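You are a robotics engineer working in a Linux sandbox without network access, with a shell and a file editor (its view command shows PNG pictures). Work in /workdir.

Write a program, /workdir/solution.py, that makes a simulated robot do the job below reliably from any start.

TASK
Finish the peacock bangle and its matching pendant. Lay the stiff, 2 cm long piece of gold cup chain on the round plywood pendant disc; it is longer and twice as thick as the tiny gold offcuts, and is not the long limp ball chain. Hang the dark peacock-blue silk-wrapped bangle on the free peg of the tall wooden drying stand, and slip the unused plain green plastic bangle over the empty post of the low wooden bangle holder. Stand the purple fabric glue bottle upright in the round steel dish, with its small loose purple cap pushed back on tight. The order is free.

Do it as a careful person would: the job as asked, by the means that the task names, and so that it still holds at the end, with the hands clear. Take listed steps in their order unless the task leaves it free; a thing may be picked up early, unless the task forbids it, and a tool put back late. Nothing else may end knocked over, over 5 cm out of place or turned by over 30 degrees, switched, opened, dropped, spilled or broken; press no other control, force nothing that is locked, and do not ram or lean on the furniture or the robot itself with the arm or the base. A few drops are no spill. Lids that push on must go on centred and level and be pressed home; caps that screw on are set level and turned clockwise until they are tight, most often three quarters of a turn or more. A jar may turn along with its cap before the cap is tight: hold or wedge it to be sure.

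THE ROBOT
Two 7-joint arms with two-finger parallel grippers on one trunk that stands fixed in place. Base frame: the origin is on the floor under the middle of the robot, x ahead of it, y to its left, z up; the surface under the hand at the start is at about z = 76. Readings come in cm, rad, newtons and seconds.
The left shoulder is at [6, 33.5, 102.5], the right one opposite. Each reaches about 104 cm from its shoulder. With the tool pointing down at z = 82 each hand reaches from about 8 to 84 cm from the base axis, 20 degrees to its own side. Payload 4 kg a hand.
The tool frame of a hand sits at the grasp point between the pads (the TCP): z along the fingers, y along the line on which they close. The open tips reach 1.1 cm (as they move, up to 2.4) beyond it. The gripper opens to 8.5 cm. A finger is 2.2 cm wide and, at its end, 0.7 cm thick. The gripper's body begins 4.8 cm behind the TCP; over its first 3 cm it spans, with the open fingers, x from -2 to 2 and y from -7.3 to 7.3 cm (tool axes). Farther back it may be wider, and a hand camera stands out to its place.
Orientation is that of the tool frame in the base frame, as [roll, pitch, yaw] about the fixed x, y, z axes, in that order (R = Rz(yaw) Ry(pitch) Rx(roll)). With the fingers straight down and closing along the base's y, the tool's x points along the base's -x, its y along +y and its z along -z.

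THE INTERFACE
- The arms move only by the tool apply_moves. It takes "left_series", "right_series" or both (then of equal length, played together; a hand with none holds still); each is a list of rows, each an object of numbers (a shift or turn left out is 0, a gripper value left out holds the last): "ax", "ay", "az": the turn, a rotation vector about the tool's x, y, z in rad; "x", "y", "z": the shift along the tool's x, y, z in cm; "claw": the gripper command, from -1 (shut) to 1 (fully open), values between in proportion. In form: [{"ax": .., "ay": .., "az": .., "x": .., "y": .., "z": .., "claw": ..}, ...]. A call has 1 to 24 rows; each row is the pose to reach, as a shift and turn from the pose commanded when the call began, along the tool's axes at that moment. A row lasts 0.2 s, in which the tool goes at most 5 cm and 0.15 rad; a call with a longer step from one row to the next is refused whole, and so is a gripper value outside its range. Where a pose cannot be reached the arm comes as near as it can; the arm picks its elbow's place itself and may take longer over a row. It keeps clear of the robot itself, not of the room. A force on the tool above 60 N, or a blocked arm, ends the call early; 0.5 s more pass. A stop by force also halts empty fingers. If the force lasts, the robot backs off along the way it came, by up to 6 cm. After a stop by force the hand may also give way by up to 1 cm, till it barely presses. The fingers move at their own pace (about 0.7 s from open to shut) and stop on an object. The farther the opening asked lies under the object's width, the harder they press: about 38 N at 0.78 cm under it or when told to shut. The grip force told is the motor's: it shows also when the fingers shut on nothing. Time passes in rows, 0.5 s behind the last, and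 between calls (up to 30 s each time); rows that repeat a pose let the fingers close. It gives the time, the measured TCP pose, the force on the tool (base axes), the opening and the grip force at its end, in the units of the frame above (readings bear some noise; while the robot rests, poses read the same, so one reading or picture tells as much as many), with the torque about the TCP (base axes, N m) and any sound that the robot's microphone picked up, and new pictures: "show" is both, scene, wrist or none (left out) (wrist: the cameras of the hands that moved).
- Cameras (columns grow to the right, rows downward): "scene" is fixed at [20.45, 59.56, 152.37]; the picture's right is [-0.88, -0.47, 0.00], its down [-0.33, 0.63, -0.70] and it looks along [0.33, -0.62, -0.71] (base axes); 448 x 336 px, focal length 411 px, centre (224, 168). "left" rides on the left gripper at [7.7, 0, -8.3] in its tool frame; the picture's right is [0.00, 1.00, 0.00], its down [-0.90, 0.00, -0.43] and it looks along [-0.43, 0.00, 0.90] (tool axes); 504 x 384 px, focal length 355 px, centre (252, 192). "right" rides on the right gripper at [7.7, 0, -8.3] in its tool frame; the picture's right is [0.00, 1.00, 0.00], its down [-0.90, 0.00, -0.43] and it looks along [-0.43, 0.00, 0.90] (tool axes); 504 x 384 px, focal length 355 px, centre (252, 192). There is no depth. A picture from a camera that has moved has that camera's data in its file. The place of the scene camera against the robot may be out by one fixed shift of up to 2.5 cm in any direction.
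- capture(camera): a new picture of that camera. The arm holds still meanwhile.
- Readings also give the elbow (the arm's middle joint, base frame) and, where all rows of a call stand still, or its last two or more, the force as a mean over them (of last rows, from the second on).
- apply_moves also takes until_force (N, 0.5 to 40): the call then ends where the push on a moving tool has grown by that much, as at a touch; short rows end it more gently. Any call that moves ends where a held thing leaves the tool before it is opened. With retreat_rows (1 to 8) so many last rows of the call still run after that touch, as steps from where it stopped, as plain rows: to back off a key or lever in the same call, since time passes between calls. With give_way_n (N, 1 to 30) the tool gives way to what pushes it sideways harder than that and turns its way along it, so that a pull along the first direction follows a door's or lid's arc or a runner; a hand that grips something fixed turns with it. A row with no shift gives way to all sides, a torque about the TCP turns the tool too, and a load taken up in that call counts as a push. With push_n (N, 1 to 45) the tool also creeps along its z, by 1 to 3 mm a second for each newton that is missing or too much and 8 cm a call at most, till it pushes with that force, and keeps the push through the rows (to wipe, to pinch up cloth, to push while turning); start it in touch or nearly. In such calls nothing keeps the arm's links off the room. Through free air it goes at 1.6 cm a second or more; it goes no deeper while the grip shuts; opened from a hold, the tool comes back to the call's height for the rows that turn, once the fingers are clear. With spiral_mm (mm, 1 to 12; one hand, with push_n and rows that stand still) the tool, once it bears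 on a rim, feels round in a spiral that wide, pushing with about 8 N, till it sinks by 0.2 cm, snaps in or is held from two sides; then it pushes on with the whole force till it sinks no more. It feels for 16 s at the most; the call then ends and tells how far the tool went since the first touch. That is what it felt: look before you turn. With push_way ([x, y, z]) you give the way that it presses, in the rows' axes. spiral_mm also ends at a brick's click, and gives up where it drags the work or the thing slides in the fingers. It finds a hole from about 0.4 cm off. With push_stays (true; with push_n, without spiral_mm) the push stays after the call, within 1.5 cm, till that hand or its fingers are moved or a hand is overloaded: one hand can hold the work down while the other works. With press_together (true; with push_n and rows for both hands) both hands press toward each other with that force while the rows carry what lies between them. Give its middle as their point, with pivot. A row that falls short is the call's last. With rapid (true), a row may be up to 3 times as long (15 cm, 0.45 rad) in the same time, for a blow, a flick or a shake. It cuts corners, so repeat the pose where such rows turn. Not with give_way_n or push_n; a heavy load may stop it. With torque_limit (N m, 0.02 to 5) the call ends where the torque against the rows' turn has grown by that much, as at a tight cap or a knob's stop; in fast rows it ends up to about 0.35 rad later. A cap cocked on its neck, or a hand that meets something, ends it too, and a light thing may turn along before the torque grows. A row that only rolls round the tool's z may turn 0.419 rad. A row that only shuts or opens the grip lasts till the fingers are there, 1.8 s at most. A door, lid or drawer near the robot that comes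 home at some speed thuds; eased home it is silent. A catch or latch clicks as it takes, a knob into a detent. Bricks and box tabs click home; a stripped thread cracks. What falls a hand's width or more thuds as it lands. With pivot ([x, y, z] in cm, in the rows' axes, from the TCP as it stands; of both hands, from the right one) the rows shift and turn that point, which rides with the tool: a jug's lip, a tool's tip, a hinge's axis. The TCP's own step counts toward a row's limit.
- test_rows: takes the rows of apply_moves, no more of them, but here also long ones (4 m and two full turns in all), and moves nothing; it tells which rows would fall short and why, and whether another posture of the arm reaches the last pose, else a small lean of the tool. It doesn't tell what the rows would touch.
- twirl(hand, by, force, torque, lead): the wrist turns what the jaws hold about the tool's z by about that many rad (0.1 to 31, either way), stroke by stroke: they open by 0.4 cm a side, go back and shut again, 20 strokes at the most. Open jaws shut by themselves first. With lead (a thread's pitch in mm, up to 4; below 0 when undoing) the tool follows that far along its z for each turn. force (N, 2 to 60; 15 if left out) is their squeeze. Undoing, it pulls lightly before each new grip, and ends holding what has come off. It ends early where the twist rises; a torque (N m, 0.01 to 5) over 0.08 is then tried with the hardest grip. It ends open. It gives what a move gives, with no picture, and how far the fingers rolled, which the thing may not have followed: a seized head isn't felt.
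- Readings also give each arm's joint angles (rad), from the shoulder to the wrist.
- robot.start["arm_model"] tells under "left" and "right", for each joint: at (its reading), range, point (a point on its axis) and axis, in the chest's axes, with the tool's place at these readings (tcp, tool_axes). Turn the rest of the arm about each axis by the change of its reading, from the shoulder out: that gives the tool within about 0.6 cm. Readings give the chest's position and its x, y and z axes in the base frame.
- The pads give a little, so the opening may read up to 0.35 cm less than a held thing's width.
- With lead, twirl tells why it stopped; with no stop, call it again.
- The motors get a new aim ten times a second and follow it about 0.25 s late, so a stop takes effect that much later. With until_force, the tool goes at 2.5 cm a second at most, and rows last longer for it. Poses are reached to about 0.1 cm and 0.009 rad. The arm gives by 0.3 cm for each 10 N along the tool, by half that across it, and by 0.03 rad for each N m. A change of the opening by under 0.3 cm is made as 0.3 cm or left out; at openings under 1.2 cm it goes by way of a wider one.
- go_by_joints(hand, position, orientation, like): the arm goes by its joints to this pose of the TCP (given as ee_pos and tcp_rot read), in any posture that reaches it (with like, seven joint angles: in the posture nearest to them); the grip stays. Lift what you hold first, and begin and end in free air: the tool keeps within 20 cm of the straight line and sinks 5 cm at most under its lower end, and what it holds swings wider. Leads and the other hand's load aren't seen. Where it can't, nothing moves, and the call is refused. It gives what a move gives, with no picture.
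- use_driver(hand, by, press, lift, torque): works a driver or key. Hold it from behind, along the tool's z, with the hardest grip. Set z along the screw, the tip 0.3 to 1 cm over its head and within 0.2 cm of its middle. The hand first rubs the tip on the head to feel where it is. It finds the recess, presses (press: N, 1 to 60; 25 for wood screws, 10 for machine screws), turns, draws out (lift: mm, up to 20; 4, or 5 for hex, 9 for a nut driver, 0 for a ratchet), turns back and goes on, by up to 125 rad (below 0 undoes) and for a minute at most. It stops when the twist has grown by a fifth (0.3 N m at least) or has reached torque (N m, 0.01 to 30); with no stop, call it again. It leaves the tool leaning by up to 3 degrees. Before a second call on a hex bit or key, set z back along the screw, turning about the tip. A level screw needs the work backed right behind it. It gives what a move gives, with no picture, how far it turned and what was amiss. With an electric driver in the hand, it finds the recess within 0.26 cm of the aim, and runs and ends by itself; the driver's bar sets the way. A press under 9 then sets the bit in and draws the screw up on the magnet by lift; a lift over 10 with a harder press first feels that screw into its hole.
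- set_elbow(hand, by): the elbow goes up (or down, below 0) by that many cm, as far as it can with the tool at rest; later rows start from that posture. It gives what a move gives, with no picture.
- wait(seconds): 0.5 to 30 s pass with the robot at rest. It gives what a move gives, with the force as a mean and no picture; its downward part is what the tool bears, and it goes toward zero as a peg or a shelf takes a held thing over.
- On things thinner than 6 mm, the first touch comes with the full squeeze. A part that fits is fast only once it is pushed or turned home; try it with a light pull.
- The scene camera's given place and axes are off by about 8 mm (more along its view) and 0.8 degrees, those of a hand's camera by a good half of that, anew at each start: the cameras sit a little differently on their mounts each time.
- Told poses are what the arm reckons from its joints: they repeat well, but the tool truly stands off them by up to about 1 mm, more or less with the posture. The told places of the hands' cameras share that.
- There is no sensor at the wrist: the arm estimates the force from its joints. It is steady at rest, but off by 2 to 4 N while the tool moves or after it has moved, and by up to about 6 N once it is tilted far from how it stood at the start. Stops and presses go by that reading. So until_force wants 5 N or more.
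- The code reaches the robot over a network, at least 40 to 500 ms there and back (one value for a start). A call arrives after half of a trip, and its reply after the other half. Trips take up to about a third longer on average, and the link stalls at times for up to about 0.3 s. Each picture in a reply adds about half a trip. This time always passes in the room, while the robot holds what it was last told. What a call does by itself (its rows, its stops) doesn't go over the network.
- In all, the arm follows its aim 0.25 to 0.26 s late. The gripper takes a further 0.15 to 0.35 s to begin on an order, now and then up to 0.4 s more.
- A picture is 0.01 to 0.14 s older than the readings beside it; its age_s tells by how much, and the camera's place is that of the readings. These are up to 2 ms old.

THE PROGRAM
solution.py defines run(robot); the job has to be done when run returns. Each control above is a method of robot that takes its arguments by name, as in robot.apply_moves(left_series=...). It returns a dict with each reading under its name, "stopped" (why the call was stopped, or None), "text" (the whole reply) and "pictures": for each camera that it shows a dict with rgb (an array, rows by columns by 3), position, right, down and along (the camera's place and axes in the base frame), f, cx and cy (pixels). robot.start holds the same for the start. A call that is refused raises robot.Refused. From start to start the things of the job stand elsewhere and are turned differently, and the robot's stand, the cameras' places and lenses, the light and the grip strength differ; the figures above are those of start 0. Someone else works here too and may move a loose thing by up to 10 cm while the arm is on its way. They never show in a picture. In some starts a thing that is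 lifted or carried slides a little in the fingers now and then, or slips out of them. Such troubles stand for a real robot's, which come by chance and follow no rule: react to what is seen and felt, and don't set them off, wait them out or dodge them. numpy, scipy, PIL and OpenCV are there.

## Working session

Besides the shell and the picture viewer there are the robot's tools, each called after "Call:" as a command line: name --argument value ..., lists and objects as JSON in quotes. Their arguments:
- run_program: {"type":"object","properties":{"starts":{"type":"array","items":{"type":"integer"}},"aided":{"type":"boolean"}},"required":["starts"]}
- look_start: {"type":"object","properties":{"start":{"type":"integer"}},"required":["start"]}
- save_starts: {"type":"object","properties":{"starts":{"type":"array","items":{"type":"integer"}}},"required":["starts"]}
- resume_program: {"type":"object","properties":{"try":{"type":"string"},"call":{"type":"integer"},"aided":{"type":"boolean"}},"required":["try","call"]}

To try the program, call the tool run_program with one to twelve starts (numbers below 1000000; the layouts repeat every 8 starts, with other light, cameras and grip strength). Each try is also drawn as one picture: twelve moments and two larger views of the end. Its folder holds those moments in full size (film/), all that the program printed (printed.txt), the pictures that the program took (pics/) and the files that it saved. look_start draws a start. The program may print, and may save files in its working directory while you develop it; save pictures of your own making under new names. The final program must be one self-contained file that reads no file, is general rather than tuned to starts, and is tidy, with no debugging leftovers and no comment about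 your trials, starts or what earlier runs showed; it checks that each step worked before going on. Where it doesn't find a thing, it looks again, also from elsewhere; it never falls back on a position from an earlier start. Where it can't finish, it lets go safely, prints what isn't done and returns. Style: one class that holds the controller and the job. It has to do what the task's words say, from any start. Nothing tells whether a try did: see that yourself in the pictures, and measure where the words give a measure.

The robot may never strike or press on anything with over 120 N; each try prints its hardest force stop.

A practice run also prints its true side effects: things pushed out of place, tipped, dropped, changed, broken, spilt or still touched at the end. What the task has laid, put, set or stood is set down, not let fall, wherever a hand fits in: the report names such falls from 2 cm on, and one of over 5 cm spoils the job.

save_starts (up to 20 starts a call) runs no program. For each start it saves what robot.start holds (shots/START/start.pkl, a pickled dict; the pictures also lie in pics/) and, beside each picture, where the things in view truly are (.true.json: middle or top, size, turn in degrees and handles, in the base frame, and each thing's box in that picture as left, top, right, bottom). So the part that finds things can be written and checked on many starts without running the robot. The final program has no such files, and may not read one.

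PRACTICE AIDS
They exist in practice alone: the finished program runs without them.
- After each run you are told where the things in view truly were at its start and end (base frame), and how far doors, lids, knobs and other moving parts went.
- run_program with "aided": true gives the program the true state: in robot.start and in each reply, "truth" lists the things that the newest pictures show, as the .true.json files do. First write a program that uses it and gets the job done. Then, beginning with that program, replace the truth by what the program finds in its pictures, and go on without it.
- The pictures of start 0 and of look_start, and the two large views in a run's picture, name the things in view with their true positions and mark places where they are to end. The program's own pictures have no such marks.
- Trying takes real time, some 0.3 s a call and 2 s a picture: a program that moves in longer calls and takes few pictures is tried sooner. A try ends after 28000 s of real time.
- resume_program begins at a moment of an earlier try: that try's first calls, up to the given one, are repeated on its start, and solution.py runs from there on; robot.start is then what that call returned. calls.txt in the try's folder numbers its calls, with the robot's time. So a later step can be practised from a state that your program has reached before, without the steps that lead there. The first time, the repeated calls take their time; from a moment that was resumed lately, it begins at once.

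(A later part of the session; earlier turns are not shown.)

View /workdir/view/p146.png

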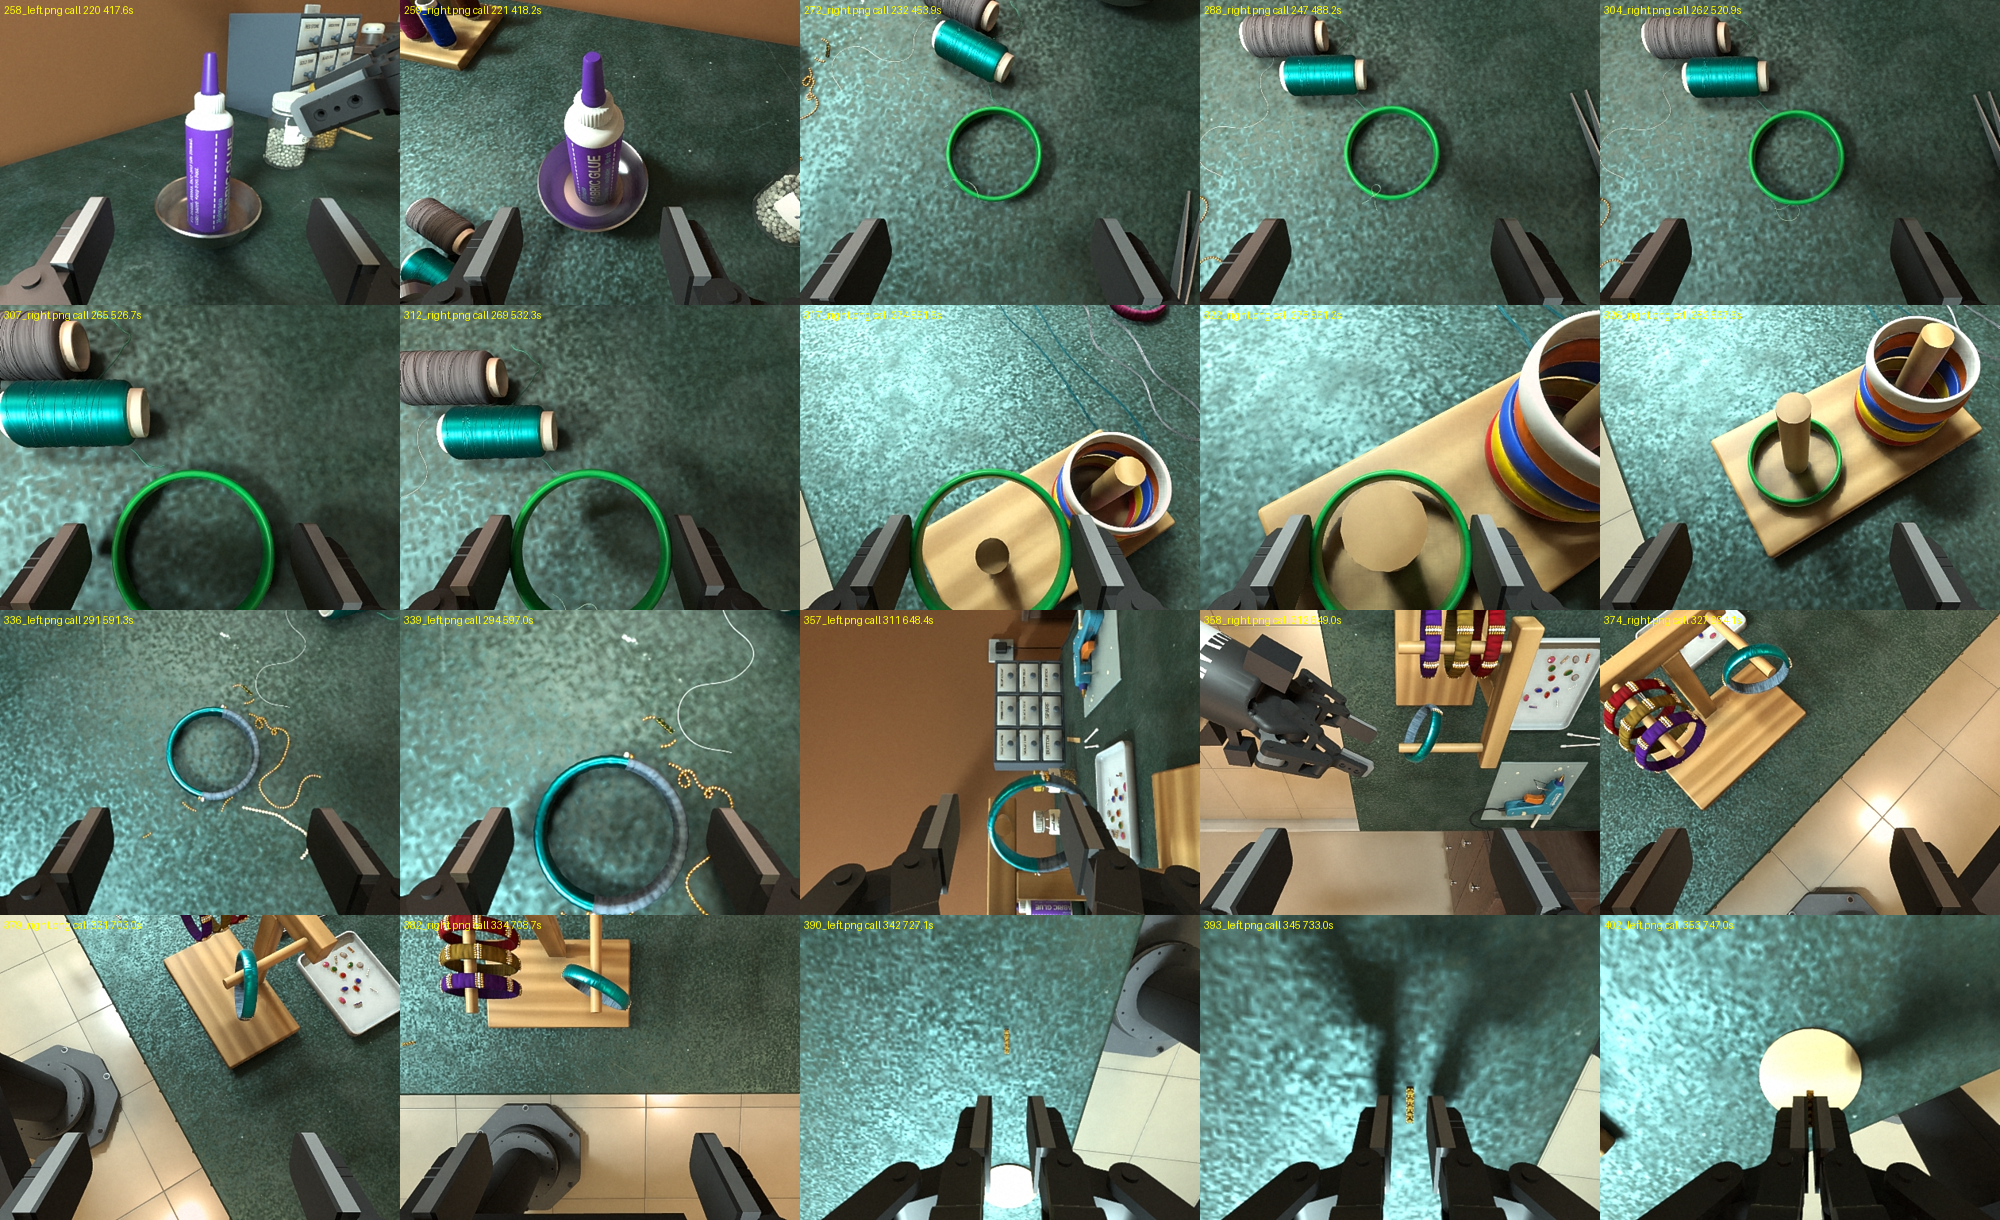

